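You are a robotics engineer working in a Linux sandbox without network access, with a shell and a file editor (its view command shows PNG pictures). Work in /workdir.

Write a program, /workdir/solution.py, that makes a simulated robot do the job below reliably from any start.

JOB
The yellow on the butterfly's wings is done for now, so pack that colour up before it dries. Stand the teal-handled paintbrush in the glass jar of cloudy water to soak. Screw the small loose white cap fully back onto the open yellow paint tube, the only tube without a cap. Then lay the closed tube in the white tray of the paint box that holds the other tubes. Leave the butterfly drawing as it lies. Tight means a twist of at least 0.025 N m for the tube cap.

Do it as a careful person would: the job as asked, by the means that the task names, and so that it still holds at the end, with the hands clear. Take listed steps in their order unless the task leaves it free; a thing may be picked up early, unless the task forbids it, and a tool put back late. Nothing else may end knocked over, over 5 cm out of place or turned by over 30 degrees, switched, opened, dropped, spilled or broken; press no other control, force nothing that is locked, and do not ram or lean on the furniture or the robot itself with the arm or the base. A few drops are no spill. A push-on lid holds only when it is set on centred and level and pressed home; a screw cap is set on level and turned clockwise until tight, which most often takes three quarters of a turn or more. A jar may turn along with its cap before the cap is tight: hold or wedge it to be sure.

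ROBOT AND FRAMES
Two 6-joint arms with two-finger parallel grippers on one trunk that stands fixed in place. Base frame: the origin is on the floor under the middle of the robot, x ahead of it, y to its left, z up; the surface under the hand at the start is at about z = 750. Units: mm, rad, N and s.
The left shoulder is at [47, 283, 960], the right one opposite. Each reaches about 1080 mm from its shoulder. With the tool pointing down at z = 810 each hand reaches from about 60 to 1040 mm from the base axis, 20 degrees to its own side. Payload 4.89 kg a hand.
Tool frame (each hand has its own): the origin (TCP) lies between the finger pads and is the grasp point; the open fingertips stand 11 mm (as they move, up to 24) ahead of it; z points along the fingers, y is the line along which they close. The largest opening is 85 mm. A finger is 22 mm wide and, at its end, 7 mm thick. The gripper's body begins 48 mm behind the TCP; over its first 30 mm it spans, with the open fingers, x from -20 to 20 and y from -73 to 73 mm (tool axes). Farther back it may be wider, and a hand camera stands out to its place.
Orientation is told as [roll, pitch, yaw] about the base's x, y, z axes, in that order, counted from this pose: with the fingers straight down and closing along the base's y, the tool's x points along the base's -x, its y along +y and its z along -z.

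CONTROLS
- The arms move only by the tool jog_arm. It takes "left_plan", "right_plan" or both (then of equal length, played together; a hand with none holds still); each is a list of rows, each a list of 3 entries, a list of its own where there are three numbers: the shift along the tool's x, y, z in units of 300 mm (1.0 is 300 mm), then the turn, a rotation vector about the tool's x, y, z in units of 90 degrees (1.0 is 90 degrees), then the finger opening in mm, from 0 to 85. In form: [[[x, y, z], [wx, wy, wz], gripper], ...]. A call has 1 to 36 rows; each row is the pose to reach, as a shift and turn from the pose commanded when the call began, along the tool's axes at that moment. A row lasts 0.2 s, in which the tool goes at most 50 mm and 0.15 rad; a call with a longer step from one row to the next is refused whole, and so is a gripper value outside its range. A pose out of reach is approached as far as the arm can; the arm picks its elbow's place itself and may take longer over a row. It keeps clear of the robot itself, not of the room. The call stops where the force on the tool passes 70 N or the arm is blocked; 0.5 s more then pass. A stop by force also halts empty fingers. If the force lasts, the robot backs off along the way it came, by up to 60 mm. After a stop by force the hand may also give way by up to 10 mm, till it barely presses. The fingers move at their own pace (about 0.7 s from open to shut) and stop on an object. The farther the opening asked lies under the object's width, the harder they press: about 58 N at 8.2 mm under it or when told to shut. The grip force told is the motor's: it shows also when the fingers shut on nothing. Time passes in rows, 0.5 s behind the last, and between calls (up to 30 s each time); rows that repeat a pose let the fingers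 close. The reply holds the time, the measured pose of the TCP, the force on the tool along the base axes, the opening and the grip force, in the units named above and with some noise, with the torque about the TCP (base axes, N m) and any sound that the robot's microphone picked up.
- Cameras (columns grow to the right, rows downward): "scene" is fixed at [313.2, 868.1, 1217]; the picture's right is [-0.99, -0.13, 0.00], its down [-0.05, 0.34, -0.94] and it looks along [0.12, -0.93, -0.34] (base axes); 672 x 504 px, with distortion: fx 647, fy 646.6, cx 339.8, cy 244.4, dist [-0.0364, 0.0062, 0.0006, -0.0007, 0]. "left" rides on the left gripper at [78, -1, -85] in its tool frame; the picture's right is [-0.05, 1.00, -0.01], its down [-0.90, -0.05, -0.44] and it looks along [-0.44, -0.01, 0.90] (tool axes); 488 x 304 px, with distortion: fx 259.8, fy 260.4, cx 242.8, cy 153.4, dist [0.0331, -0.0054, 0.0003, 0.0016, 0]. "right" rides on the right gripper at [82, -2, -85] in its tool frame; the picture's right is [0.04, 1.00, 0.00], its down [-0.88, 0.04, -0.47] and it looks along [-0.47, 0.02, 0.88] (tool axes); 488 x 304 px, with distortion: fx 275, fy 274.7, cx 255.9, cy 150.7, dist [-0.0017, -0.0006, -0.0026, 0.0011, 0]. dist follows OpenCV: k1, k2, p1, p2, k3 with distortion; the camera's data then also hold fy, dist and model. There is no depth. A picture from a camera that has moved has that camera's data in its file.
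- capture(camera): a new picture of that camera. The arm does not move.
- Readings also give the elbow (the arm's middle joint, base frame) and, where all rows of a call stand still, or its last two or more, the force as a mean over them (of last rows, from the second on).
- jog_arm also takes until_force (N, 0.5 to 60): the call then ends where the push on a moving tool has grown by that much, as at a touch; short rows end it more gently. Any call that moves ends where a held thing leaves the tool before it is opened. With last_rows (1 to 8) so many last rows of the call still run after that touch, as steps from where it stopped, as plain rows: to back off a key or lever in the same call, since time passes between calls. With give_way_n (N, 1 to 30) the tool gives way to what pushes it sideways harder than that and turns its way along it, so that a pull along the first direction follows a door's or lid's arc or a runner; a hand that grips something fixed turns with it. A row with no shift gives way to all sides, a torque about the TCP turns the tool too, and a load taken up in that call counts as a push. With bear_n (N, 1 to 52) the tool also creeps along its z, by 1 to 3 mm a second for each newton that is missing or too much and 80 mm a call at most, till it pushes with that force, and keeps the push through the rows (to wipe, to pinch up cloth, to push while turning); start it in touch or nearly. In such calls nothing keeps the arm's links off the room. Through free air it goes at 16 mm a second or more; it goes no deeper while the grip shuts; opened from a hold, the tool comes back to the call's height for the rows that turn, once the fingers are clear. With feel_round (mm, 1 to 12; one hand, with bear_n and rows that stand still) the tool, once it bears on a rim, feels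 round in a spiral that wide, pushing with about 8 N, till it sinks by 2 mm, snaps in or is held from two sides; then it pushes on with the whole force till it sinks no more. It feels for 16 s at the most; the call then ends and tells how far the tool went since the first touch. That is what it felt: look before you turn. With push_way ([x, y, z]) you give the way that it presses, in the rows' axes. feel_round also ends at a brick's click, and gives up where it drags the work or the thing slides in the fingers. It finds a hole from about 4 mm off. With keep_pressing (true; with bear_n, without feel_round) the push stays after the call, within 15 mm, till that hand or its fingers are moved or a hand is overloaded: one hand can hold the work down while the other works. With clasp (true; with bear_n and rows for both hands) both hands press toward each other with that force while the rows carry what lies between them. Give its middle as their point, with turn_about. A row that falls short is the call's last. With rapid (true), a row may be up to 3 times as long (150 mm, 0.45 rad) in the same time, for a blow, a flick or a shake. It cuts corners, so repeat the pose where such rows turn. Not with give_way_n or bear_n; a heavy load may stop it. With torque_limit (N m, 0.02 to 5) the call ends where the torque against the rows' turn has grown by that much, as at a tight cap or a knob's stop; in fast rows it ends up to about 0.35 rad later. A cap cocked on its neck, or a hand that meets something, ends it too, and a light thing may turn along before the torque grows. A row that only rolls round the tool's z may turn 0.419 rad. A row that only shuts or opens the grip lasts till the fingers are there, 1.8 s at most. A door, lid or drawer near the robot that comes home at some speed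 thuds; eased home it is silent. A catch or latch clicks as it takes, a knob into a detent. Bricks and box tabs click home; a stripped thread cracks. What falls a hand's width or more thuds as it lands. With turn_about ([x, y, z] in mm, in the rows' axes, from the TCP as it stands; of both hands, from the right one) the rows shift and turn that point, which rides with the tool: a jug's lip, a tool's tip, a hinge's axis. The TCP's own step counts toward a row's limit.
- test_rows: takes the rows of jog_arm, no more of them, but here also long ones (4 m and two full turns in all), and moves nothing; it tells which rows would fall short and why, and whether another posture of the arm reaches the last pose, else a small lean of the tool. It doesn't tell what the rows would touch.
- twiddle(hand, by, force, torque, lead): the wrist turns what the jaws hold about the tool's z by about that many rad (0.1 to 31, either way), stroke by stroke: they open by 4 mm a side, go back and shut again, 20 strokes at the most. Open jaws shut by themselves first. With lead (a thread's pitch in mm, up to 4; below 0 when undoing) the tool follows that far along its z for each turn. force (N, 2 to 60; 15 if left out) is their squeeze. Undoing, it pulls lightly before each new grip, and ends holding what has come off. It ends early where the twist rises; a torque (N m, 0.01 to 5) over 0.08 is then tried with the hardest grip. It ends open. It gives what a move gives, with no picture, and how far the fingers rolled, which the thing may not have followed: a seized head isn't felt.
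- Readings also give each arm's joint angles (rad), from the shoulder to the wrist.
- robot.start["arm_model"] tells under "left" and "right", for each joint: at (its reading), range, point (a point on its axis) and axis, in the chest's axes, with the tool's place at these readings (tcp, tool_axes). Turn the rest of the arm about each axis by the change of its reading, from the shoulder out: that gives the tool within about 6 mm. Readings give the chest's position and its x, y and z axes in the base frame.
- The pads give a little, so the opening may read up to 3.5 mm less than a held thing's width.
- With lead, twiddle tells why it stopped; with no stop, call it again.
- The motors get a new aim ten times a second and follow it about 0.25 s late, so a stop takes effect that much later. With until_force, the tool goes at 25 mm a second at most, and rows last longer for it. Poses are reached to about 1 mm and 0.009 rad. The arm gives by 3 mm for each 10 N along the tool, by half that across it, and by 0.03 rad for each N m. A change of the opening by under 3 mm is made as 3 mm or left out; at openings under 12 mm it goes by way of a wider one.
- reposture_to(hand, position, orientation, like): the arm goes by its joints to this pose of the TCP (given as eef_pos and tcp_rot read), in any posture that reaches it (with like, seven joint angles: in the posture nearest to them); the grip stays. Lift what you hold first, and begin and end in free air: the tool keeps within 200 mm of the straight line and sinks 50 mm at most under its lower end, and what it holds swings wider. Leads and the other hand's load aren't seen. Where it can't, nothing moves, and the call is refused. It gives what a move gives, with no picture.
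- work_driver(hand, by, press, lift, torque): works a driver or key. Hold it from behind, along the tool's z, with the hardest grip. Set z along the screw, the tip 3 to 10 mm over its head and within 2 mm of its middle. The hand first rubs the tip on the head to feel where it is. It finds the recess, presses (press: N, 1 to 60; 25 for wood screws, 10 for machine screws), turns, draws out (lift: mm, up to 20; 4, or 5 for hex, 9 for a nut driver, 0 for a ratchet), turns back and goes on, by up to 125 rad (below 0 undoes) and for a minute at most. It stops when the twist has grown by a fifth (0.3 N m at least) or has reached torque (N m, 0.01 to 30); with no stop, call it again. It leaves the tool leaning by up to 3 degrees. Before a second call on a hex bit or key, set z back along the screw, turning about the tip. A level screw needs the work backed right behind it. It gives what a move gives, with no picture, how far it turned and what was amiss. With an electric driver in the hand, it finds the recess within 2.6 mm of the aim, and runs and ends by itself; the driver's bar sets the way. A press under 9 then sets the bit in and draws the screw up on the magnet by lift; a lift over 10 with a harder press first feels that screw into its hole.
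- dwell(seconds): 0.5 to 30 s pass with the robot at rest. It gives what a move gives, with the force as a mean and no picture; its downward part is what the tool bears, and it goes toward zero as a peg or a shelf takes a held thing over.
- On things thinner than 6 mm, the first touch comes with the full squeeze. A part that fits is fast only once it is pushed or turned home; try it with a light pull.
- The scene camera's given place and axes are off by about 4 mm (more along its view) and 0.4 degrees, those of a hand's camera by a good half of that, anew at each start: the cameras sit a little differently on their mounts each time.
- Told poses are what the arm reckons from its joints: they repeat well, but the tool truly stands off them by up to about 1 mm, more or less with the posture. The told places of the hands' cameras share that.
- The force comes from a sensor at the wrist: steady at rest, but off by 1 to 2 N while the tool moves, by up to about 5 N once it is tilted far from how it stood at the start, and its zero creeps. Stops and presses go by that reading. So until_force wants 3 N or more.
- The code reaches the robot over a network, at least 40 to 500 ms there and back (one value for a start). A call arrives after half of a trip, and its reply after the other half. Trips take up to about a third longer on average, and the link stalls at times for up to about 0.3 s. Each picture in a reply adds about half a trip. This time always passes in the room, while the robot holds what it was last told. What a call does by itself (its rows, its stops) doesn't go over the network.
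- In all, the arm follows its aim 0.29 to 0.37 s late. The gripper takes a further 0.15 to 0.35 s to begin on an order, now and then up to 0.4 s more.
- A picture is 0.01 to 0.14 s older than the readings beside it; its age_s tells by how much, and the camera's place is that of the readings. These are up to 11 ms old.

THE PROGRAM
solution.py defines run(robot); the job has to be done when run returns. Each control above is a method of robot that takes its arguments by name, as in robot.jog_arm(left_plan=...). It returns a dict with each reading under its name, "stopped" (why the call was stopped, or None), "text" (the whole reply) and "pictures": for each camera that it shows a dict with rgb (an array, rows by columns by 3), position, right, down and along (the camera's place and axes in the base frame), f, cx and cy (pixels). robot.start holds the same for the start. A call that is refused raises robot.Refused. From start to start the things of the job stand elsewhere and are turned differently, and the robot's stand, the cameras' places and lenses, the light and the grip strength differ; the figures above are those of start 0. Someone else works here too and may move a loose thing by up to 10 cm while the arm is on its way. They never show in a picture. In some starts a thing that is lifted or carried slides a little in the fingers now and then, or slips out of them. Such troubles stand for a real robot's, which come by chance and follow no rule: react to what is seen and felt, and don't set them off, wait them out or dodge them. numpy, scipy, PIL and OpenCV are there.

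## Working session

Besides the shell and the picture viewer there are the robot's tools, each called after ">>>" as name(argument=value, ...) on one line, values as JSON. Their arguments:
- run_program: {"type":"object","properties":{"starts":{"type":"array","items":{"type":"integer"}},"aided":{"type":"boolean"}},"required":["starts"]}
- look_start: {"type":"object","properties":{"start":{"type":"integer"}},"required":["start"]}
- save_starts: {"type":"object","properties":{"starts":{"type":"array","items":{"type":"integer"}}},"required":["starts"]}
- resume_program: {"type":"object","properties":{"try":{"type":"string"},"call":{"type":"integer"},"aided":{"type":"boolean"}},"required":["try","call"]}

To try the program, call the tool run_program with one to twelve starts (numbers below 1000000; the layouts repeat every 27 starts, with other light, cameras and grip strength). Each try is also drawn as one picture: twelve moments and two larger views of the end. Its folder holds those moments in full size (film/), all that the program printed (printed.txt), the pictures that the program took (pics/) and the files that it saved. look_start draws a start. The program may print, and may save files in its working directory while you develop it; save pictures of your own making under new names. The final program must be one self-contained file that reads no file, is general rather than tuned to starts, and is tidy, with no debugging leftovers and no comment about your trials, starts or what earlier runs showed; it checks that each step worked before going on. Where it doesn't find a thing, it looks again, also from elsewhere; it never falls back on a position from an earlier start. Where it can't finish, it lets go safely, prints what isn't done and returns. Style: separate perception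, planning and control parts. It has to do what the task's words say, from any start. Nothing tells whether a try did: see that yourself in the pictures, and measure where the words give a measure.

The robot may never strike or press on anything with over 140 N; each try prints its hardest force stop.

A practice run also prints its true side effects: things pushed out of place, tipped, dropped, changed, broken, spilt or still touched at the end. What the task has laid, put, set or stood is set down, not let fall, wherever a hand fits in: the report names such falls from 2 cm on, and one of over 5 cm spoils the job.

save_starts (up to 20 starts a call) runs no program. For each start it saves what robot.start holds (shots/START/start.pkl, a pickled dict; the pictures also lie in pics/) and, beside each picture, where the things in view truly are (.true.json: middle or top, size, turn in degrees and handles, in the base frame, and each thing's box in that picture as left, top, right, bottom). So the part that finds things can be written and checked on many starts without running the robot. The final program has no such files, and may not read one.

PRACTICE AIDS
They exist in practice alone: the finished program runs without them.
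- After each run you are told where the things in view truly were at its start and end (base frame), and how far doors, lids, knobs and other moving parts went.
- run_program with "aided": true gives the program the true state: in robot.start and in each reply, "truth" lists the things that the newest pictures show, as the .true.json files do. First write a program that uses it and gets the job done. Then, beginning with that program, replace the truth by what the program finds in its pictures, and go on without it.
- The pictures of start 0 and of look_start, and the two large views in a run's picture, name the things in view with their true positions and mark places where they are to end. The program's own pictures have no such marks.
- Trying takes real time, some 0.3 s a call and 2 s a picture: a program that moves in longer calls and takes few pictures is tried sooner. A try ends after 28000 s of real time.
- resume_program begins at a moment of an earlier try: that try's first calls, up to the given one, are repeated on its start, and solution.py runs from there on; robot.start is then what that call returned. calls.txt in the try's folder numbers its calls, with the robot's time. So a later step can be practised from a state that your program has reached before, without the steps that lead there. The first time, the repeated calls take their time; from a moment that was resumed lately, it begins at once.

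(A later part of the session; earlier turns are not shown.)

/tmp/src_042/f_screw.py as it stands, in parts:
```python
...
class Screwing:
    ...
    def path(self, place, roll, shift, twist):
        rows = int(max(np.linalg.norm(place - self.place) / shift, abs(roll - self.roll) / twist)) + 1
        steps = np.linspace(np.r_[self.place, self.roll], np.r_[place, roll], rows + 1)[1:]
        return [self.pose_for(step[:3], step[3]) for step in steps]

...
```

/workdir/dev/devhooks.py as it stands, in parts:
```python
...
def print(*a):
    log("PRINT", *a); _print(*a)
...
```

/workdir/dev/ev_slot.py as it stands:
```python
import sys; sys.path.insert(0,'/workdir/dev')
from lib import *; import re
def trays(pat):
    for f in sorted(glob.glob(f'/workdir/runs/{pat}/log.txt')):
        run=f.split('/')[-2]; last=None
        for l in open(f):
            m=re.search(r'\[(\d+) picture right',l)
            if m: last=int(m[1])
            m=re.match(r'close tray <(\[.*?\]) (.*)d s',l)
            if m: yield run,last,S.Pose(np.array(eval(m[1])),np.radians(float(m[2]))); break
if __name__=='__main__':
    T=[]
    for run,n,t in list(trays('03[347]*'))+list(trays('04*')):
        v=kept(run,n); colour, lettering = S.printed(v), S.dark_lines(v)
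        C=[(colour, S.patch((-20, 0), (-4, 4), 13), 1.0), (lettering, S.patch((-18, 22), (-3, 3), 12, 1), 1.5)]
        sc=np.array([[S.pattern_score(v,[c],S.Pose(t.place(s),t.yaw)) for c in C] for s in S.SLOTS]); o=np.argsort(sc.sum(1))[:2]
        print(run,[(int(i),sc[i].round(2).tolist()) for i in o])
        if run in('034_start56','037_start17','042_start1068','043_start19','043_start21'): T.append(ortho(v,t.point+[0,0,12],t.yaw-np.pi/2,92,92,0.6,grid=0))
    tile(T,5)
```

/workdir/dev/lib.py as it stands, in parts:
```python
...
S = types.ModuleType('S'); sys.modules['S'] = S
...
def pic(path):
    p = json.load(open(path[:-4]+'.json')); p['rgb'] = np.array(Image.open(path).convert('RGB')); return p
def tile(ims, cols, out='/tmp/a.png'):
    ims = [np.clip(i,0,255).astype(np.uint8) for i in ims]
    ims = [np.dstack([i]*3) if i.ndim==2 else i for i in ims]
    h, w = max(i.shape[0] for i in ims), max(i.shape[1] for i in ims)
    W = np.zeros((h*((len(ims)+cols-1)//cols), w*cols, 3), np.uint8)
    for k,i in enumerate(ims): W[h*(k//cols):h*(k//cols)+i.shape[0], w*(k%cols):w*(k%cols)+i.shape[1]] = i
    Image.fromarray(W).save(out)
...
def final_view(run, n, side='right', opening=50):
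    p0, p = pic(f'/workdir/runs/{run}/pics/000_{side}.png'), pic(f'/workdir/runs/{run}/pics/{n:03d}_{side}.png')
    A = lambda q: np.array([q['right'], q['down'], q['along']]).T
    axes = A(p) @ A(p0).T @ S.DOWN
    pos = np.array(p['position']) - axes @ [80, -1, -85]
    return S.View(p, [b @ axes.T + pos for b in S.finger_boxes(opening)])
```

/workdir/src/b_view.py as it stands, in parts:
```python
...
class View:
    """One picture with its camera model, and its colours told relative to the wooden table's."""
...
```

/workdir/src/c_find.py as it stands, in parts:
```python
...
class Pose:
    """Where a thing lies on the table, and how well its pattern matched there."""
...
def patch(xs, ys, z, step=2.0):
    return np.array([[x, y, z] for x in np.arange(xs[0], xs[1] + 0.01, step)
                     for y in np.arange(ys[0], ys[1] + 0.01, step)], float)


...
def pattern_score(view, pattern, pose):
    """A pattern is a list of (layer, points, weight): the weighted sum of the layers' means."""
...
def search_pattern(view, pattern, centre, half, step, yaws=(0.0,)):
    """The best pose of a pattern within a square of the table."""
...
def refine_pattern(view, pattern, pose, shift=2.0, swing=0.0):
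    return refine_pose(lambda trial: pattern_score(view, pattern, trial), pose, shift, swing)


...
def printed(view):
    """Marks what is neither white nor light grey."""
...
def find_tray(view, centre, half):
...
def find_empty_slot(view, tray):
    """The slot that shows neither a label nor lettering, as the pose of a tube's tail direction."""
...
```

```bash
cd /workdir; ls runs/044_start2010/pics | grep png | sed 's/.png//; s/_right/r/; s/_left/l/; s/_scene/s/' | tail -62 | head -26 | tr '\n' ' '; python - <<'E'
import sys; sys.path.insert(0,'/workdir/dev')
from lib import *
fs=sorted(glob.glob('/workdir/runs/044_start2010/pics/*_right.png'))[-8:]
print(); [print(f[-13:], pic(f)['position']) for f in fs]
tile([cv2.resize(pic(f)['rgb'],(366,228),interpolation=cv2.INTER_AREA) for f in fs],4)
E
tail -42 runs/044_start2010/calls.txt | awk '{printf "%s:%s%s ",$1,$2,($4=="capture"?"C":"")}'
```

```text
066r 068r 071r 103l 105l 108l 123r 126r 128r 131l 134l 136l 138l 232r 234r 237r 239r 241r 242r 244r 278r 280r 282r 284r 286r 287r 
484_right.png [395.9, -7.3, 910.8]
517_right.png [338.7, -59.8, 1156.0]
519_right.png [411.7, -13.0, 910.6]
521_right.png [531.3, -92.5, 1156.0]
523_right.png [708.8, -319.5, 1156.1]
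525_right.png [810.1, -320.6, 1035.5]
526_right.png [810.1, -320.7, 1035.6]
529_right.png [396.4, -6.4, 911.5]
476:918.6 477:918.8C 478:921.5 479:923.6 480:926.5 481:927.7 482:928.9 483:930.1 484:931.4 485:933.0 486:934.6 487:936.7 488:938.1 489:939.5 490:941.2 491:943.2 492:944.6 493:945.8 494:947.5 495:949.5 496:950.7 497:951.9 498:953.6 499:955.6 500:957.0 501:958.2 502:959.9 503:961.9 504:963.5 505:965.1 506:966.7 507:968.5 508:974.8 509:977.6 510:979.0 511:980.8 512:982.2 513:985.8 514:987.0 515:988.7 516:990.1 517:991.7 
```

View /tmp/a.png

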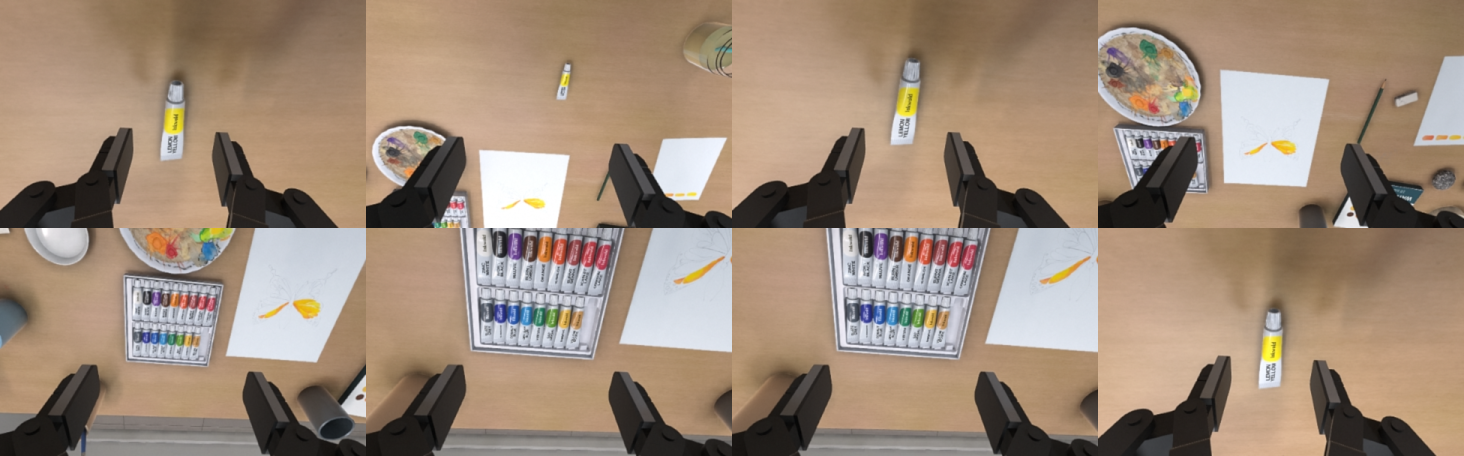

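```bash
cd /workdir && cat > /tmp/r2010.py <<'E'
import sys; sys.path.insert(0,'/workdir/dev')
from ev_tray import *
R='044_start2010'
for M in (O,S):
    for n,op in ((523,85),(525,85)):
        v0=final_view(R,n,opening=op); v=M.View(pic(f'/workdir/runs/{R}/pics/{n}_right.png')); v.clear=v0.clear
        t=M.find_tray(v,np.array([880,-320,760.]),130); s=t and M.find_empty_slot(v,t)
        print(M.__name__,n,t and (t.point,np.degrees(t.yaw),t.score),s and s.point)
p=pic(f'/workdir/runs/{R}/pics/525_right.png'); print(p['along'],p['f'],p['cy'])
A=[]
for f in glob.glob('/workdir/shots/*/pics/000_right.json'):
    c=json.load(open(f)); tilt=np.arctan2(c['along'][0],-c['along'][2]); A.append(np.degrees([tilt,tilt-np.arctan(c['cy']/c['fy'])]))
A=np.array(A); print(np.percentile(A,[0,5,50,95,100],axis=0).T, np.degrees(np.arctan2(p['along'][0],-p['along'][2])-np.arctan(p['cy']/p['fy'])))
E
python /tmp/r2010.py
```

```text
O 523 (array([ 951.79, -321.5 ,  760.  ]), np.float64(177.45829182554274), np.float64(0.1775600165128708)) [ 913.55 -251.74  760.  ]
O 525 (array([ 952.56, -320.72,  760.  ]), np.float64(178.45810161446693), np.float64(0.20633748173713684)) [ 913.1  -251.63  760.  ]
S 523 (array([ 944.64, -329.  ,  760.  ]), np.float64(178.37698872755539), np.float64(0.6380911469459534)) None
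S 525 (array([ 944.25, -329.39,  760.  ]), np.float64(178.45445726221232), np.float64(0.6372327208518982)) None
[0.4767, 0.0632, -0.8768] 289.1 146.9
[[ 20.25  20.93  25.53  29.42  30.5 ]
 [-14.12 -10.12  -4.15   0.18   3.6 ]] 1.6436251318811987
```

```bash
cd /workdir && python - <<'E'
import sys; sys.path.insert(0,'/workdir/dev')
from lib import *
T=[]
for n in (523,525):
    v=final_view('044_start2010',n,opening=85); T+=[v.rgb,255*S.printed(v),255*v.grey]
    colour=S.printed(v); label=-10.5; patch,sp=S.patch,S.slot_points
    bands = [(colour, sp(patch((label - 9, label + 9), (-4.5, 4.5), 14, 3)), 1.0),
             (colour, sp(patch((16, 31), (-6, 6), 12, 3)), -0.5),
             (colour, sp(patch((-41, -29), (-6, 6), 14, 3)), -0.5),
             (v.grey, np.vstack([patch((-86, -80), (-84, 78), 14, 6), patch((54, 84), (-84, 78), 14, 6)]), 0.5),
             (v.grey, np.vstack([patch((-112, -100), (-84, 78), 14, 6), patch((100, 112), (-84, 78), 14, 6)]), -0.3)]
    for p in (S.Pose(np.array([891,-321,760.]),np.radians(-2)),S.Pose(np.array([950,-325,760.]),np.radians(178))):
        p=S.refine_pattern(v,bands,p,3,.03); print(n,p.point,round(p.score,2),[round(S.pattern_score(v,[b],p),2) for b in bands])
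    print(S.search_pattern(v,bands,np.array([880,-320,760.]),130,3.0,np.radians(np.arange(0,360,6))))
tile([cv2.resize(t,(400,250),interpolation=cv2.INTER_AREA) for t in T],3)
E
```

```text
523 [ 890.9  -318.78  760.  ] 1.16 [0.74, 0.0, 0.0, 0.5, -0.07]
523 [ 950.24 -321.03  760.  ] 0.92 [0.87, 0.0, -0.25, 0.37, -0.08]
Pose(point=array([ 951., -321.,  760.]), yaw=np.float64(3.141592653589793), score=0.0)
525 [ 890.64 -319.8   760.  ] 1.24 [0.74, 0.0, 0.0, 0.5, 0.0]
525 [ 950.61 -320.62  760.  ] 0.92 [0.86, 0.0, -0.25, 0.37, -0.07]
Pose(point=array([ 951., -321.,  760.]), yaw=np.float64(3.141592653589793), score=0.0)
```

View /tmp/a.png

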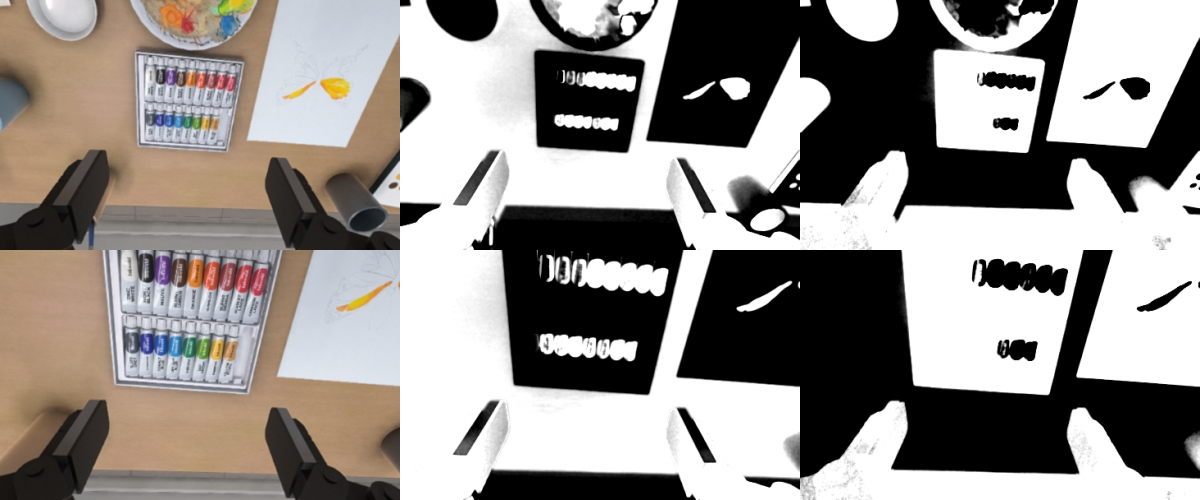

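```bash
cd /workdir && grep -n "^def \|^class " src/c_find.py && cat /tmp/r2010.py
```

```text
2:class Pose:
15:def patch(xs, ys, z, step=2.0):
20:def rings(radii, z, count=24):
24:def pattern_score(view, pattern, pose):
34:def stamp(points, step):
42:def spread(flat, points, step):
47:def peak(scores):
51:def search_pattern(view, pattern, centre, half, step, yaws=(0.0,)):
64:def refine_pose(score, pose, shift=2.0, swing=0.0):
79:def refine_pattern(view, pattern, pose, shift=2.0, swing=0.0):
83:def bareness(view, points):
97:def find_brush(view, centre, half):
136:def dark_lines(view):
140:def find_jar(view, centre, half):
157:def jar_stayed(before, after, jar):
165:def find_standing_brush(views, jar):
190:class TubePose(Pose):
196:def tube_slope(roll):
203:def tube_axis_point(along, roll):
207:def tube_outline(layer, roll, capped, camera):
222:def find_tube(view, centre, half):
260:def slot_points(points):
264:def printed(view):
273:def find_tray(view, centre, half):
298:def tray_sides(view):
306:def find_empty_slot(view, tray):
318:def find_tray_again(before, after, tray):
332:def find_laid_tube(before, after, centre, half):
344:def lies_in_slot(tube, slot):
import sys; sys.path.insert(0,'/workdir/dev')
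from ev_tray import *
R='044_start2010'
for M in (O,S):
    for n,op in ((523,85),(525,85)):
        v0=final_view(R,n,opening=op); v=M.View(pic(f'/workdir/runs/{R}/pics/{n}_right.png')); v.clear=v0.clear
        t=M.find_tray(v,np.array([880,-320,760.]),130); s=t and M.find_empty_slot(v,t)
        print(M.__name__,n,t and (t.point,np.degrees(t.yaw),t.score),s and s.point)
p=pic(f'/workdir/runs/{R}/pics/525_right.png'); print(p['along'],p['f'],p['cy'])
A=[]
for f in glob.glob('/workdir/shots/*/pics/000_right.json'):
    c=json.load(open(f)); tilt=np.arctan2(c['along'][0],-c['along'][2]); A.append(np.degrees([tilt,tilt-np.arctan(c['cy']/c['fy'])]))
A=np.array(A); print(np.percentile(A,[0,5,50,95,100],axis=0).T, np.degrees(np.arctan2(p['along'][0],-p['along'][2])-np.arctan(p['cy']/p['fy'])))
```

```bash
cd /workdir && awk '/^# ---.*tray|^TRAY|^def tray_|^def search_pattern|^def stamp|^def spread/{p=1} p' src/c_find.py | head -330
```

```text
def stamp(points, step):
    cells = np.round(points[:, :2] / step).astype(int)
    reach = np.abs(cells).max()
    kernel = np.zeros((2 * reach + 1, 2 * reach + 1), np.float32)
    np.add.at(kernel, tuple((cells + reach).T), 1 / len(points))
    return kernel


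def spread(flat, points, step):
    """The mean of a level map over the points, for every place of their origin."""
    return cv2.filter2D(flat, -1, stamp(points, step), borderType=cv2.BORDER_CONSTANT)


def peak(scores):
    return np.unravel_index(scores.argmax(), scores.shape)


def search_pattern(view, pattern, centre, half, step, yaws=(0.0,)):
    """The best pose of a pattern within a square of the table."""
    grid = level_grid(centre, half, step)
    maps = [view.sample(layer * view.clear, grid + points[:, 2].mean() * Z) for layer, points, _ in pattern]
    best, best_yaw = np.full(grid.shape[:2], -np.inf), np.zeros(grid.shape[:2])
    for yaw in yaws:
        scores = sum(weight * spread(flat, points @ turn(Z, yaw).T, step)
                     for flat, (_, points, weight) in zip(maps, pattern))
        best_yaw[scores > best] = yaw
        best = np.maximum(best, scores)
    return Pose(grid[peak(best)], best_yaw[peak(best)])


def refine_pose(score, pose, shift=2.0, swing=0.0):
    """Climbs from a pose to the nearest maximum of score(pose)."""
    scales = np.array([shift, shift, swing] if swing else [shift, shift])

    def moved(change):
        change = change * scales
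        return Pose(pose.point + [change[0], change[1], 0], pose.yaw + (change[2] if swing else 0))

    simplex = np.vstack([np.zeros(len(scales)), np.eye(len(scales))])
    fit = minimize(lambda change: -score(moved(change)), simplex[0], method="Nelder-Mead",
                   options={"initial_simplex": simplex, "xatol": 0.02, "fatol": 1e-4, "maxfev": 200})
    best = moved(fit.x)
    return Pose(best.point, best.yaw, -fit.fun)


def refine_pattern(view, pattern, pose, shift=2.0, swing=0.0):
    return refine_pose(lambda trial: pattern_score(view, pattern, trial), pose, shift, swing)


def bareness(view, points):
    """The share of the points at which the bare table shows."""
    bare = view.clear * (1 - view.grey) * (1 - view.yellow) * ramp(view.light, -1.0, -0.7)
    return float((view.sample(bare, points) > 0.6).mean())


# ---- Brush: its pose is the middle of the teal handle, with yaw toward the blunt end ----

BRUSH_RADIUS = 3.5
BRUSH_TEAL_LENGTH = 121
BRUSH_TIP = -102
BRUSH_END = 98


def find_brush(view, centre, half):
    table = centre[2]
    teal = view.teal * view.clear
    blobs = cv2.morphologyEx((teal > 0.3).astype(np.uint8), cv2.MORPH_CLOSE, np.ones((7, 7), np.uint8))
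    count, labels, stats, _ = cv2.connectedComponentsWithStats(blobs)
    best = None
    for label in range(1, count):
        if stats[label, cv2.CC_STAT_AREA] < 30:
            continue
        rows, columns = np.nonzero(labels == label)
        points = view.on_plane(np.c_[columns, rows], (table + BRUSH_RADIUS) * Z)
        weights = teal[rows, columns] + 1e-3
        middle = np.average(points, axis=0, weights=weights)
        variances, directions = np.linalg.eigh(np.cov(points[:, :2].T, aweights=weights))
        if variances[0] > 4.0 ** 2 or np.abs(middle - centre).max() > half:
            continue
        along = np.r_[directions[:, 1], 0]
        steps = np.arange(-130.0, 130.0)
        covered = steps[view.sample(teal, middle + steps[:, None] * along) > 0.4]
        if len(covered) < 0.5 * BRUSH_TEAL_LENGTH or abs(np.ptp(covered) / BRUSH_TEAL_LENGTH - 1) > 0.18:
            continue
        middle = middle + along * (covered[0] + covered[-1]) / 2
        beyond = (np.ptp(covered) / 2 + np.arange(4.0, 26.0))[:, None] * along
        ahead, behind = (view.sample(view.light, middle + side * beyond).mean() for side in (1, -1))
        found = Pose(at_height(middle, table), azimuth(along if ahead < behind else -along), abs(ahead - behind))
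        if best is None or found.score > best.score:
            best = found
    return best


# ---- Jar ----

JAR_RADIUS = 37
JAR_HEIGHT = 92
JAR_FLOOR = 6
# The lip, the thread and the shoulder as (radius, height).
JAR_RIDGES = [(32, 90), (33, 82), (33, 73)]


def dark_lines(view):
    return ramp(cv2.morphologyEx(view.light, cv2.MORPH_BLACKHAT, np.ones((7, 7), np.uint8)), 0.05, 0.25)


def find_jar(view, centre, half):
    """Looks for the dark lines of the glass rim all round a patch of cloudy water."""
    step = 2.0
    grid = level_grid(centre, half, step)
    lines = view.sample(dark_lines(view) * view.clear, grid + (JAR_HEIGHT - 6) * Z)
    lines = cv2.dilate(lines, np.ones((3, 3), np.uint8))
    arcs = np.sort([spread(lines, arc, step) for arc in np.split(circle(72) * 31, 12)], axis=0)
    cloudy = ramp(view.greenish, 0.01, 0.06) * (1 - ramp(view.cool, 0.15, 0.25)) * view.clear
    water = spread(view.sample(cloudy, grid + JAR_HEIGHT / 2 * Z), rings((6, 12, 18, 24), 0), step)
    busy = spread(lines, rings((4, 9, 14), 0), step)
    scores = arcs[:8].mean(axis=0) * (0.25 + 0.75 * water) * (1 - busy)
    if scores.max() < 0.22:
        return None
    neck = [(blur(dark_lines(view), 0.7), rings([radius], height, 72), 1.0) for radius, height in JAR_RIDGES]
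    return refine_pattern(view, neck, search_pattern(view, neck, grid[peak(scores)], 48, 1.0), 1.0)


def jar_stayed(before, after, jar):
    """Whether two pictures of the fixed camera show the same where the jar's water is."""
    across = heading(azimuth(jar - before.position) + np.pi / 2)
    points = jar + patch((-JAR_RADIUS - 12, JAR_RADIUS + 12), (-20, 60), 0) @ [across, Z, X]
    log("jar stayed", likeness(before, points, after, points))  # DEV
    return likeness(before, points, after, points) > 0.8


def find_standing_brush(views, jar):
    """Both ends of a line that stands on the jar's floor, passes its mouth and shows teal in all views."""
    feet, mouths = np.broadcast_arrays(rings((0, 16, 32), JAR_FLOOR, 16)[:, None],
                                       rings((8, 16, 22, 28), JAR_HEIGHT, 72))
    ways = (mouths - feet) / np.linalg.norm(mouths - feet, axis=2, keepdims=True)
    points = jar + feet[:, :, None] + ways[:, :, None] * np.arange(95.0, 156.0, 6)[:, None]
    teal = np.min([view.sample(cv2.dilate(view.teal * view.clear, None, iterations=2), points).mean(axis=2)
                   for view in views], axis=0)
    best = peak(teal)
    log("brush in jar", teal[best], feet[best], mouths[best])  # DEV
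    return jar + feet[best] + np.outer([0, BRUSH_END - BRUSH_TIP], ways[best]) if teal[best] > 0.7 else None


# ---- Tube: its pose is its middle, with yaw toward the neck ----

TUBE_TAIL, TUBE_SHOULDER, TUBE_NECK = -35.0, 29.5, 35.0
TUBE_RADIUS = 7.3
TUBE_LABEL = 10.5
# Cross-sections as (place along the axis, half width, half thickness).
TUBE_BODY = [(TUBE_TAIL, 9.8, 1.5), (-14, 9.6, 1.5), (5, 8.0, 5.0), (18, 7.2, 7.0), (28, 7.2, 7.2)]
TUBE_STUB = [(TUBE_SHOULDER, 3.2, 3.2), (TUBE_NECK, 2.8, 2.8)]
TUBE_CAP = [(TUBE_SHOULDER, 5.5, 5.5), (40.5, 4.6, 4.6)]


@dataclass
class TubePose(Pose):
    """Roll is zero when the tail lies flat."""
    roll: float = 0.0
    capped: bool = False


def tube_slope(roll):
    """The rise of the lying tube's axis from tail to shoulder."""
    _, half_width, half_thickness = TUBE_BODY[0]
    tail_height = np.hypot(half_width * np.sin(roll), half_thickness * np.cos(roll))
    return (TUBE_RADIUS - tail_height) / (TUBE_SHOULDER - TUBE_TAIL)


def tube_axis_point(along, roll):
    return np.array([along, 0.0, TUBE_RADIUS + tube_slope(roll) * (along - TUBE_SHOULDER)])


def tube_outline(layer, roll, capped, camera):
    """The pattern of the tube's outline as it shows from a point: a band inside it, less a band outside."""
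    grid = level_grid(TUBE_RADIUS * Z, 60, 0.4)
    shadows = []
    for along, *halves in TUBE_BODY + (TUBE_CAP if capped else TUBE_STUB):
        ring = tube_axis_point(along, roll) + (circle(16)[:, :2] * halves) @ [Y, Z] @ turn(X, roll).T
        flat = ring + (camera - ring) * (TUBE_RADIUS - ring[:, 2:]) / (camera[2] - ring[:, 2:])
        shadows.append(np.round((flat - grid[0, 0])[:, 1::-1] / 0.4).astype(np.int32))
    mask = np.zeros(grid.shape[:2], np.uint8)
    for pair in zip(shadows, shadows[1:]):
        cv2.fillConvexPoly(mask, cv2.convexHull(np.vstack(pair)), 1)
    bands = [np.abs(0.4 * cv2.distanceTransform(side, cv2.DIST_L2, 5) - 1.3) < 0.75 for side in (mask, 1 - mask)]
    return [(layer, grid[band][::3], sign) for band, sign in zip(bands, (1.0, -1.0))]


def find_tube(view, centre, half):
    def with_label(layer):
        return cv2.morphologyEx(np.maximum(layer, view.yellow), cv2.MORPH_CLOSE, np.ones((3, 3), np.uint8))

    solid = with_label(view.grey) - 0.5
    around = np.vstack([patch((-42, 48), (y, y + 3), 5, 3) for y in (-17, 14)]
                       + [patch((x, x + 4), (-8, 8), 5) for x in (-46, 48)])
    shape = [(solid, np.vstack([patch((-32, 0), (-1, 1), 6), patch((4, 26), (-4, 4), 7)]), 1.0), (solid, around, -1.0)]
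    label = [(view.yellow, patch((-2, 24), (-4, 4), 11), 0.3), (view.yellow, patch((-28, -6), (-4, 4), 5), -0.5)]
    rough = search_pattern(view, shape + label, centre, half, 2.5, np.radians(np.arange(0, 360, 10)))
    rough = refine_pattern(view, shape + label, rough, 2.0, 0.06)
    if rough.score < 0.8:
        return None

    cooler = view.cool - np.median(view.sample(view.cool, rough.place(around)))
    tint = np.percentile(view.sample(cooler, rough.place(patch((-30, 28), (-3, 3), 7))), 85)
    bare, fits = ramp(cooler / max(tint, 0.1), 0.25, 0.65), []
    solid = with_label(bare)
    both_ways = rough, Pose(rough.place(-3 * X), rough.yaw + np.pi)
    for guess, roll, capped in product(both_ways, np.radians([0, 30, -30, 60, -60, 90]), (False, True)):
        outline = tube_outline(solid, roll, capped, guess.local(view.position))
        fits.append((refine_pattern(view, outline + label, guess, 2.0, 0.04), roll))
    best, roll = max(fits, key=lambda fit: fit[0].score - (0.06 if fit[1] else 0))
    beyond_neck = pattern_score(view, [(bare, patch((TUBE_NECK + 1, TUBE_NECK + 4), (-3, 3), 10, 1), 1.0)], best)
    log("tube fit", rough.score, best.score, round(np.degrees(roll)), view.pixels_per_mm(best.point), beyond_neck)  # DEV
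    if best.score < np.interp(view.pixels_per_mm(best.point), [0.7, 1.4], [0.4, 0.6]):
        return None
    return TubePose(best.point, best.yaw, best.score, roll, beyond_neck > 0.5)


# ---- Tray: its pose is the middle of its two rows of tubes, with yaw toward their tails ----

SLOT_PITCH = 17.0
SLOTS = np.array([[x, y, 0.0] for x in (-41.3, 41.3) for y in SLOT_PITCH * np.arange(-4, 5)])
TRAY_TOP = 17.0
TRAY_SIDES = np.array([-94.0, 85.5])


def slot_points(points):
    return (SLOTS[:, None] + points[None]).reshape(-1, 3)


def printed(view):
    """Marks what is neither white nor light grey."""
    white = (view.grey > 0.9) & (view.clear > 0) & (view.light > -0.3)
    if white.sum() < 50:
        return np.ones_like(view.grey)
    tint = np.hypot(view.cool - np.median(view.cool[white]), view.greenish - np.median(view.greenish[white]))
    return np.maximum(ramp(tint, 0.15, 0.45), ramp(-view.light, 0.7, 1.1)) * ramp(view.rgb.min(axis=2), CLIPPED, 230)


def find_tray(view, centre, half):
    colour = printed(view)
    label = -TUBE_LABEL
    bands = [(colour, slot_points(patch((label - 9, label + 9), (-4.5, 4.5), 14, 3)), 1.0),
             (colour, slot_points(patch((16, 31), (-6, 6), 12, 3)), -0.5),
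             (colour, slot_points(patch((-41, -29), (-6, 6), 14, 3)), -0.5),
             (view.grey, np.vstack([patch((-86, -80), (-84, 78), 14, 6), patch((54, 84), (-84, 78), 14, 6)]), 0.5),
             (view.grey, np.vstack([patch((-112, -100), (-84, 78), 14, 6), patch((100, 112), (-84, 78), 14, 6)]), -0.3)]
    flanks = np.vstack([patch((label - 11, label + 15), (y, y), 12.5) for y in (-8.5, 8.5)])
    ends = np.vstack([patch((x - 1, x + 1), (-3, 3), 14) for x in (label - 16, label + 16)])
    labels = [(colour, slot_points(patch((label - 13, label + 13), (-4, 4), 13.5)), 1.0),
              (colour, slot_points(flanks), -0.7),
              (colour, slot_points(ends), -0.3), *tray_sides(view)]
    rough = search_pattern(view, bands, centre, half, 3.0, np.radians(np.arange(0, 360, 6)))
    rough = refine_pattern(view, bands, rough, 3.0, 0.03)
    if rough.score < 0.75:
        return None
    nearby = product(range(-8, 9, 2), np.radians(range(-8, 9)))
    near = max((Pose(rough.place(aside * Y), rough.yaw + swing) for aside, swing in nearby),
               key=lambda pose: pattern_score(view, labels, pose))
    fits = [refine_pattern(view, labels, Pose(near.place(slots * SLOT_PITCH * Y), near.yaw), 1.5, 0.015)
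            for slots in (-1, 0, 1)]
    return max(fits, key=lambda pose: pose.score + pattern_score(view, bands, pose))


def tray_sides(view):
    """The pattern of the box's sides against the table; it keeps a fit from sliding between the labels."""
    def strips(outward):
        return np.vstack([patch((-80, 80), (y - 2, y + 2), 15) for y in TRAY_SIDES + outward * np.sign(TRAY_SIDES)])

    return [(view.grey, strips(-5), 0.7), (view.grey, strips(5), -0.7)]


def find_empty_slot(view, tray):
    """The slot that shows neither a label nor lettering, as the pose of a tube's tail direction."""
    colour, lettering = printed(view), dark_lines(view)
    contents = [(colour, patch((-20, 0), (-4, 4), 13), 1.0), (lettering, patch((-18, 22), (-3, 3), 12, 1), 1.5)]
    slots = [Pose(tray.place(slot), tray.yaw) for slot in SLOTS]
    slots = [slot for slot in slots if view.sample(view.clear, slot.place(contents[1][1])).mean() > 0.9]
    for slot in slots:
        slot.score = pattern_score(view, contents, slot)
    emptiest = min(slots, key=lambda slot: slot.score, default=None)
    return emptiest if emptiest is not None and emptiest.score < 0.35 else None


def find_tray_again(before, after, tray):
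    """Where a later view shows the tray that an earlier one showed at that pose."""
    points = patch((-92, 92), (-92, 92), TRAY_TOP - 4)

    def score(pose):
        return likeness(before, tray.place(points), after, pose.place(points))

    best = refine_pose(score, tray, 2.0, 0.02)
    if best.score < 0.7:
        best = refine_pose(score, find_tray(after, tray.point, 150) or tray, 2.0, 0.02)
    log("tray again", best, best.point - tray.point)  # DEV
    return best if best.score > 0.6 else None


def find_laid_tube(before, after, centre, half):
    """The closed tube on any ground, as what is new in a view. Its pose does not tell cap from tail."""
    new = novelty(before, after, centre[2] + 10)
    around = np.vstack([patch((-44, 44), (y, y + 4), 10) for y in (-19, 15)]
                       + [patch((x, x + 10), (-10, 10), 10) for x in (-52, 42)])
    pattern = [(new, patch((-38, 38), (-8, 8), 10), 1.0), (new, around, -1.0)]
    rough = search_pattern(after, pattern, centre, half, 2.5, np.radians(np.arange(-90, 90, 10)))
    best = refine_pattern(after, pattern, rough, 2.0, 0.06)
    log("laid tube", best)  # DEV
    return best if best.score > 0.35 else None


def lies_in_slot(tube, slot):
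    along, across, _ = np.abs(slot.local(tube.point))
    log("in slot", along, across, np.sin(tube.yaw - slot.yaw))  # DEV
    return along < 15 and across < 7 and abs(np.sin(tube.yaw - slot.yaw)) < 0.17
```

```bash
cd /workdir && sed -n 1,34p src/c_find.py && grep -n "def level_grid" -A8 src/*.py && grep -n "find_tray\b\|find_tray(" src/*.py && cat dev/ev_tray.py && cat src/g_bench.py
```

```text
@dataclass
class Pose:
    """Where a thing lies on the table, and how well its pattern matched there."""
    point: np.ndarray
    yaw: float = 0.0
    score: float = 0.0

    def place(self, points):
        return self.point + np.asarray(points, float) @ turn(Z, self.yaw).T

    def local(self, points):
        return (points - self.point) @ turn(Z, self.yaw)


def patch(xs, ys, z, step=2.0):
    return np.array([[x, y, z] for x in np.arange(xs[0], xs[1] + 0.01, step)
                     for y in np.arange(ys[0], ys[1] + 0.01, step)], float)


def rings(radii, z, count=24):
    return np.vstack([circle(count) * radius + z * Z for radius in radii])


def pattern_score(view, pattern, pose):
    """A pattern is a list of (layer, points, weight): the weighted sum of the layers' means."""
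    total = 0.0
    for layer, points, weight in pattern:
        pixels = view.project(pose.place(points))
        clear = read_pixels(view.clear, pixels)
        total += weight * (read_pixels(layer, pixels) * clear).sum() / max(clear.sum(), 0.5 * len(points))
    return float(total)


def stamp(points, step):
src/b_view.py:142:def level_grid(centre, half, step):
src/b_view.py-143-    """Points of a level square; rows run along x, columns along y."""
src/b_view.py-144-    offsets = np.arange(-half, half + step / 2, step)
src/b_view.py-145-    return centre + offsets[:, None, None] * X + offsets[None, :, None] * Y
src/b_view.py-146-
src/b_view.py-147-
src/c_find.py:273:def find_tray(view, centre, half):
src/c_find.py:327:        best = refine_pose(score, find_tray(after, tray.point, 150) or tray, 2.0, 0.02)
src/h_job.py:207:        self.tray = bench.locate(self.arm, "tray", find_tray, RIGHT_SPOTS, 190)
import sys; sys.path.insert(0,'/workdir/dev')
from ev_slot import *
from multiprocessing import Pool
cv2.setNumThreads(1)
O = types.ModuleType('O'); sys.modules['O'] = O
exec(compile(''.join(open(f).read() for f in sorted(glob.glob('/tmp/src_042/*.py'))), 'old', 'exec'), O.__dict__); O.log=S.log
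def job(a):
    run,n,t=a; d=kept(run,n).d
    v=O.View(d['picture'],d['fingers'],d['shift']); ref=O.find_tray(v,t.point,130); ref=O.find_empty_slot(v,ref)
    p0=pic(f'/workdir/runs/{run}/pics/000_right.png')['rgb'][:170].reshape(-1,3).astype(float); c=np.log(p0[:,2]+12)-np.log(p0[:,0]+12)
    red=np.median(p0[c<np.percentile(c,40),0]); out=[]
    for level in (red,255,285,320):
        q=dict(d['picture']); q['rgb']=np.clip(np.asarray(q['rgb'],float)*level/red,0,255); v=S.View(q,d['fingers'],d['shift'])
        g=S.find_tray(v,t.point,130); g=g and S.find_empty_slot(v,g)
        out.append([*ref.local(g.point)[:2],np.degrees(S.wrap(g.yaw-ref.yaw))] if g else [np.nan]*3)
    return out
if __name__=='__main__':
    J=list(trays('03[134]*'))+list(trays('042*'))+list(trays('037*'))
    with Pool(2) as P: R=np.abs(np.array(P.map(job,J)))
    for i,l in enumerate(('real',255,285,320)):
        print(l,len(R),'missed',np.isnan(R[:,i,0]).sum(),'across>3',(R[:,i,1]>3).sum(),'>20',(R[:,i,1]>20).sum(),'median',np.nanmedian(R[:,i],0),'max',np.nanmax(R[:,i],0))
    for run,n,t in trays('043*'):
        v=kept(run,n); g=S.find_tray(v,t.point,130); print(run,g.point,S.find_empty_slot(v,g))
# ---- Looking, picking and placing ----

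NOMINAL_TABLE = 750.0
SURVEY_HEIGHT, CRUISE_HEIGHT = 310.0, 65.0


class Bench:
    """Both arms at the table, with what is known of its height and of the tall things on it."""

    def __init__(self, robot):
        self.link = Link(robot)
        self.left, self.right = Arm(self.link, "left"), Arm(self.link, "right")
        self.table, self.table_felt = NOMINAL_TABLE, False
        self.standing = {}

    def spot(self, x, y, height=0.0):
        return np.array([x, y, self.table + height], float)

    def on_table(self, point):
        return at_height(point, self.table)

    def obstacles(self, arm):
        other = self.right if arm is self.left else self.left
        return np.vstack([placed(HAND_BALLS, *other.pose), *self.standing.values()])

    def route(self, arm, pose):
        body = np.vstack([HAND_BALLS, arm.load.balls]) if arm.load else HAND_BALLS
        cruise = self.table + CRUISE_HEIGHT
        return plan_route(arm.kinematics, arm.joints, arm.aim, pose, body, self.obstacles(arm), cruise)

    def travel(self, arm, poses):
        """Goes to the first of the poses to which there is a clear way."""
        for pose in poses:
            route = self.route(arm, pose)
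            if route:
                arm.follow(route + [pose])
                return
        raise Setback(f"the {arm.side} hand has no clear way")

    def set_aside(self, arm):
        side = 1 if arm is self.left else -1
        self.travel(arm, [(self.spot(450, side * 380, SURVEY_HEIGHT), tool_axes(0))])

    def look_down(self, arm, point, height, yaw=0.0):
        yaws = yaw + np.radians([0, 30, -30, 60, -60, 100, -100])
        position = at_height(point, self.table + height)
        if not arm.load:
            arm.opening = 85 if height > 2 * JAR_HEIGHT else 50
        self.travel(arm, [(position, tool_axes(each, lean)) for each in yaws for lean in (0, 0.15, 0.3)])
        return arm.look()

    def look_round(self, arm, point, height):
        views = []
        for yaw in np.radians([135, 45, -45, -135]):
            with suppress(Setback):
                views.append(self.look_down(arm, point, height, yaw))
        return views

    def finds(self, arm, find, spots, height):
        """Surveys the table from spot after spot, and goes down to that height to make sure of each find."""
        for x, y in spots:
            with suppress(Setback):
                survey = self.look_down(arm, (x, y), SURVEY_HEIGHT)
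                for _ in range(3):
                    glimpse = find(survey, self.spot(x + 60, y), 260)
                    log("survey", find.__name__[5:], glimpse)  # DEV
                    if glimpse is None:
                        break
                    seen = find(self.look_down(arm, glimpse.point, height), glimpse.point, 130)
                    log("close", find.__name__[5:], seen)  # DEV
                    if seen:
                        yield seen
                    survey.hide(glimpse.point + rings([15], 5))

    def locate(self, arm, name, find, spots, height):
        for seen in self.finds(arm, find, spots, height):
            return seen
        raise Setback(f"the {name} is nowhere to be seen")

    def look_again(self, arm, grasp, pose):
        seen = grasp.find(arm.look(), self.on_table(pose.point), 130)
        log("again", grasp.name, seen)  # DEV
        if seen is None:
            raise Setback(f"the {grasp.name} is no longer where it was seen")
        return seen

    def calibrate(self, arm, grasp, pose):
        """Corrects the camera's place on the hand until a thing shows at one place from two sides."""
        sightings = []
        for yaw in np.radians([135, 0] if arm is self.right else [-135, 0]):
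            self.travel(arm, [(pose.place(grasp.hover * Z), tool_axes(yaw + more)) for more in (0, 0.5, -0.5, 1, -1)])
            sightings.append((self.look_again(arm, grasp, pose).point[:2], arm.pose[1][:2, :2]))
        (first, first_axes), (second, second_axes) = sightings
        if level_distance(first, second) > 15:
            raise Setback(f"the {grasp.name} has moved")
        arm.camera_shift[:2] += np.linalg.solve(first_axes - second_axes, second - first)
        log("camera shift", arm.camera_shift)  # DEV

    def approaches(self, arm, grasp, pose, margin=2.0):
        """The tool poses over a thing from which the hand has room to come down on it."""
        poses = zip(grasp.tool_poses(pose, grasp.hover), grasp.tool_poses(pose, fingertip_reach(0)))
        return [above for above, low in poses if clearance(placed(HAND_BALLS, *low), self.obstacles(arm)) > margin]

    def home_in(self, arm, grasp, pose):
        """Hovers over a thing, turned as for the grasp, until it is seen where it was expected."""
        arm.opening = 50
        for _ in range(4):
            self.travel(arm, self.approaches(arm, grasp, pose))
            expected, pose = pose, self.look_again(arm, grasp, pose)
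            if level_distance(pose.point, expected.point) < 10 and abs(wrap(pose.yaw - expected.yaw)) < 0.2:
                return pose
        raise Setback(f"the {grasp.name} does not lie still")

    def straddle(self, arm, grasp, point, axes):
        """Lowers the open fingers to the table round a point, then lifts them by what they grow in closing."""
        arm.opening = grasp.width + 17
        reach = fingertip_reach(arm.opening)
        above = at_height(point, self.table + grasp.raised + reach + 17)
        arm.move(at_height(point, arm.aim[0][2]), axes)
        if arm.feel(above - arm.aim[0], 8.0, 5.0):
            raise Setback(f"something is in the way of the {grasp.name}")
        arm.trim(above, axes, 0.7)
        touched = arm.feel(-(grasp.raised + 34) * Z)
        level = arm.pose[0][2] - reach
        log("touch", touched, level, self.table)  # DEV
        if not touched or level > self.table + grasp.raised + (2.5 if self.table_felt else 15):
            raise Setback("the fingers did not come down on the table")
        if not grasp.raised:
            self.table, self.table_felt = level, True
        grip = at_height(point, level + fingertip_reach(grasp.width) + grasp.gap)
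        arm.move(grip, axes)
        arm.trim(grip, axes)

    def pick_up(self, arm, grasp, pose):
        """Takes the thing under the hand, and tells whether the hand had to come from its other side."""
        yaw = min(np.radians(grasp.yaws), key=lambda each: np.linalg.norm(tool_axes(pose.yaw + each) - arm.aim[1]))
        self.straddle(arm, grasp, pose.place(grasp.along * X), tool_axes(pose.yaw + yaw))
        if grasp.soft:
            arm.close_softly(grasp.width)
        else:
            arm.close_firmly(grasp.width)
        log("grip", grasp.name, arm.opening, arm.width, arm.squeeze, arm.reading("force"))  # DEV
        arm.load = Load(grasp, replace(pose, point=self.on_table(pose.point)), arm.pose)
        arm.move_by(20 * Z, 7)
        return abs(wrap(yaw - np.radians(grasp.yaws[0]))) > 3

    def take(self, arm, grasp, pose):
        """Picks a thing up. If the hand cannot get at it the right way round, it first turns it on the table."""
        for _ in range(2):
            pose = self.home_in(arm, grasp, pose)
            if not self.pick_up(arm, grasp, pose):
                return
            self.put_down(arm, arm.load.turned_round())
        raise Setback(f"the hand cannot get at the {grasp.name}")

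    def shift(self, arm, grasps, pose, suits):
        """Lays a thing on the barest stretch of table nearby that suits, by the first grasp that has room."""
        grasp = next((grasp for grasp in grasps if self.approaches(arm, grasp, pose)), None)
        places = [replace(pose, point=pose.point + offset) for offset in rings((45, 90, 135), 0, 12)]
        places = [place for place in places if suits(place)]
        if grasp is None or not places:
            raise Setback(f"there is no room to move the {grasps[0].name}")
        view = self.look_down(arm, pose.point, SURVEY_HEIGHT)
        footprint = patch(np.add(grasp.ends, (-25, 25)), (-35, 35), 0, 4)
        place = max(places, key=lambda each: round(20 * bareness(view, each.place(footprint))))
        self.travel(arm, self.approaches(arm, grasp, pose))
        self.pick_up(arm, grasp, pose)
        position, axes = arm.load.home
        self.put_down(arm, [(position + place.point - pose.point, axes)])
        log("shifted", grasp.name, grasp.along, pose, place)  # DEV
        return place

    def put_down(self, arm, poses, overhang=0):
        """Feels its way down to the first pose in reach. The load may hang lower than it was taken by overhang."""
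        self.travel(arm, [(position + (12 + overhang) * Z, axes) for position, axes in poses])
        if not (overhang and arm.feel(-overhang * Z, 5.0, 3.0)):
            arm.feel(-20 * Z, 3.0, 1.5)
        log("put down", arm.pose[0] - self.table * Z, arm.reading("force"))  # DEV
        arm.release()
        arm.move_by(30 * Z, 10)

    def let_go(self):
        """Puts what the hands hold back where it lay, and moves both out of the way."""
        for arm in sorted((self.left, self.right), key=lambda each: each.holding):
            with suppress(Setback):
                if arm is self.left and arm.load and self.right.load:
                    self.make_room(arm.load.pose.point)
            with suppress(Setback):
                if arm.load:
                    self.put_down(arm, [arm.load.home], overhang=80)
            with suppress(Setback):
                if arm.holding:
                    arm.feel((self.table - arm.aim[0][2]) * Z, shift=4)
            with suppress(Setback):
                arm.release()
                self.set_aside(arm)

    def make_room(self, point):
        """Keeps the right hand low with its load, and clear of a point that the left hand has to reach."""
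        self.travel(self.right, [(self.spot(450, min(point[1] - 190, -250), 75), tool_axes(np.pi / 2))])
```

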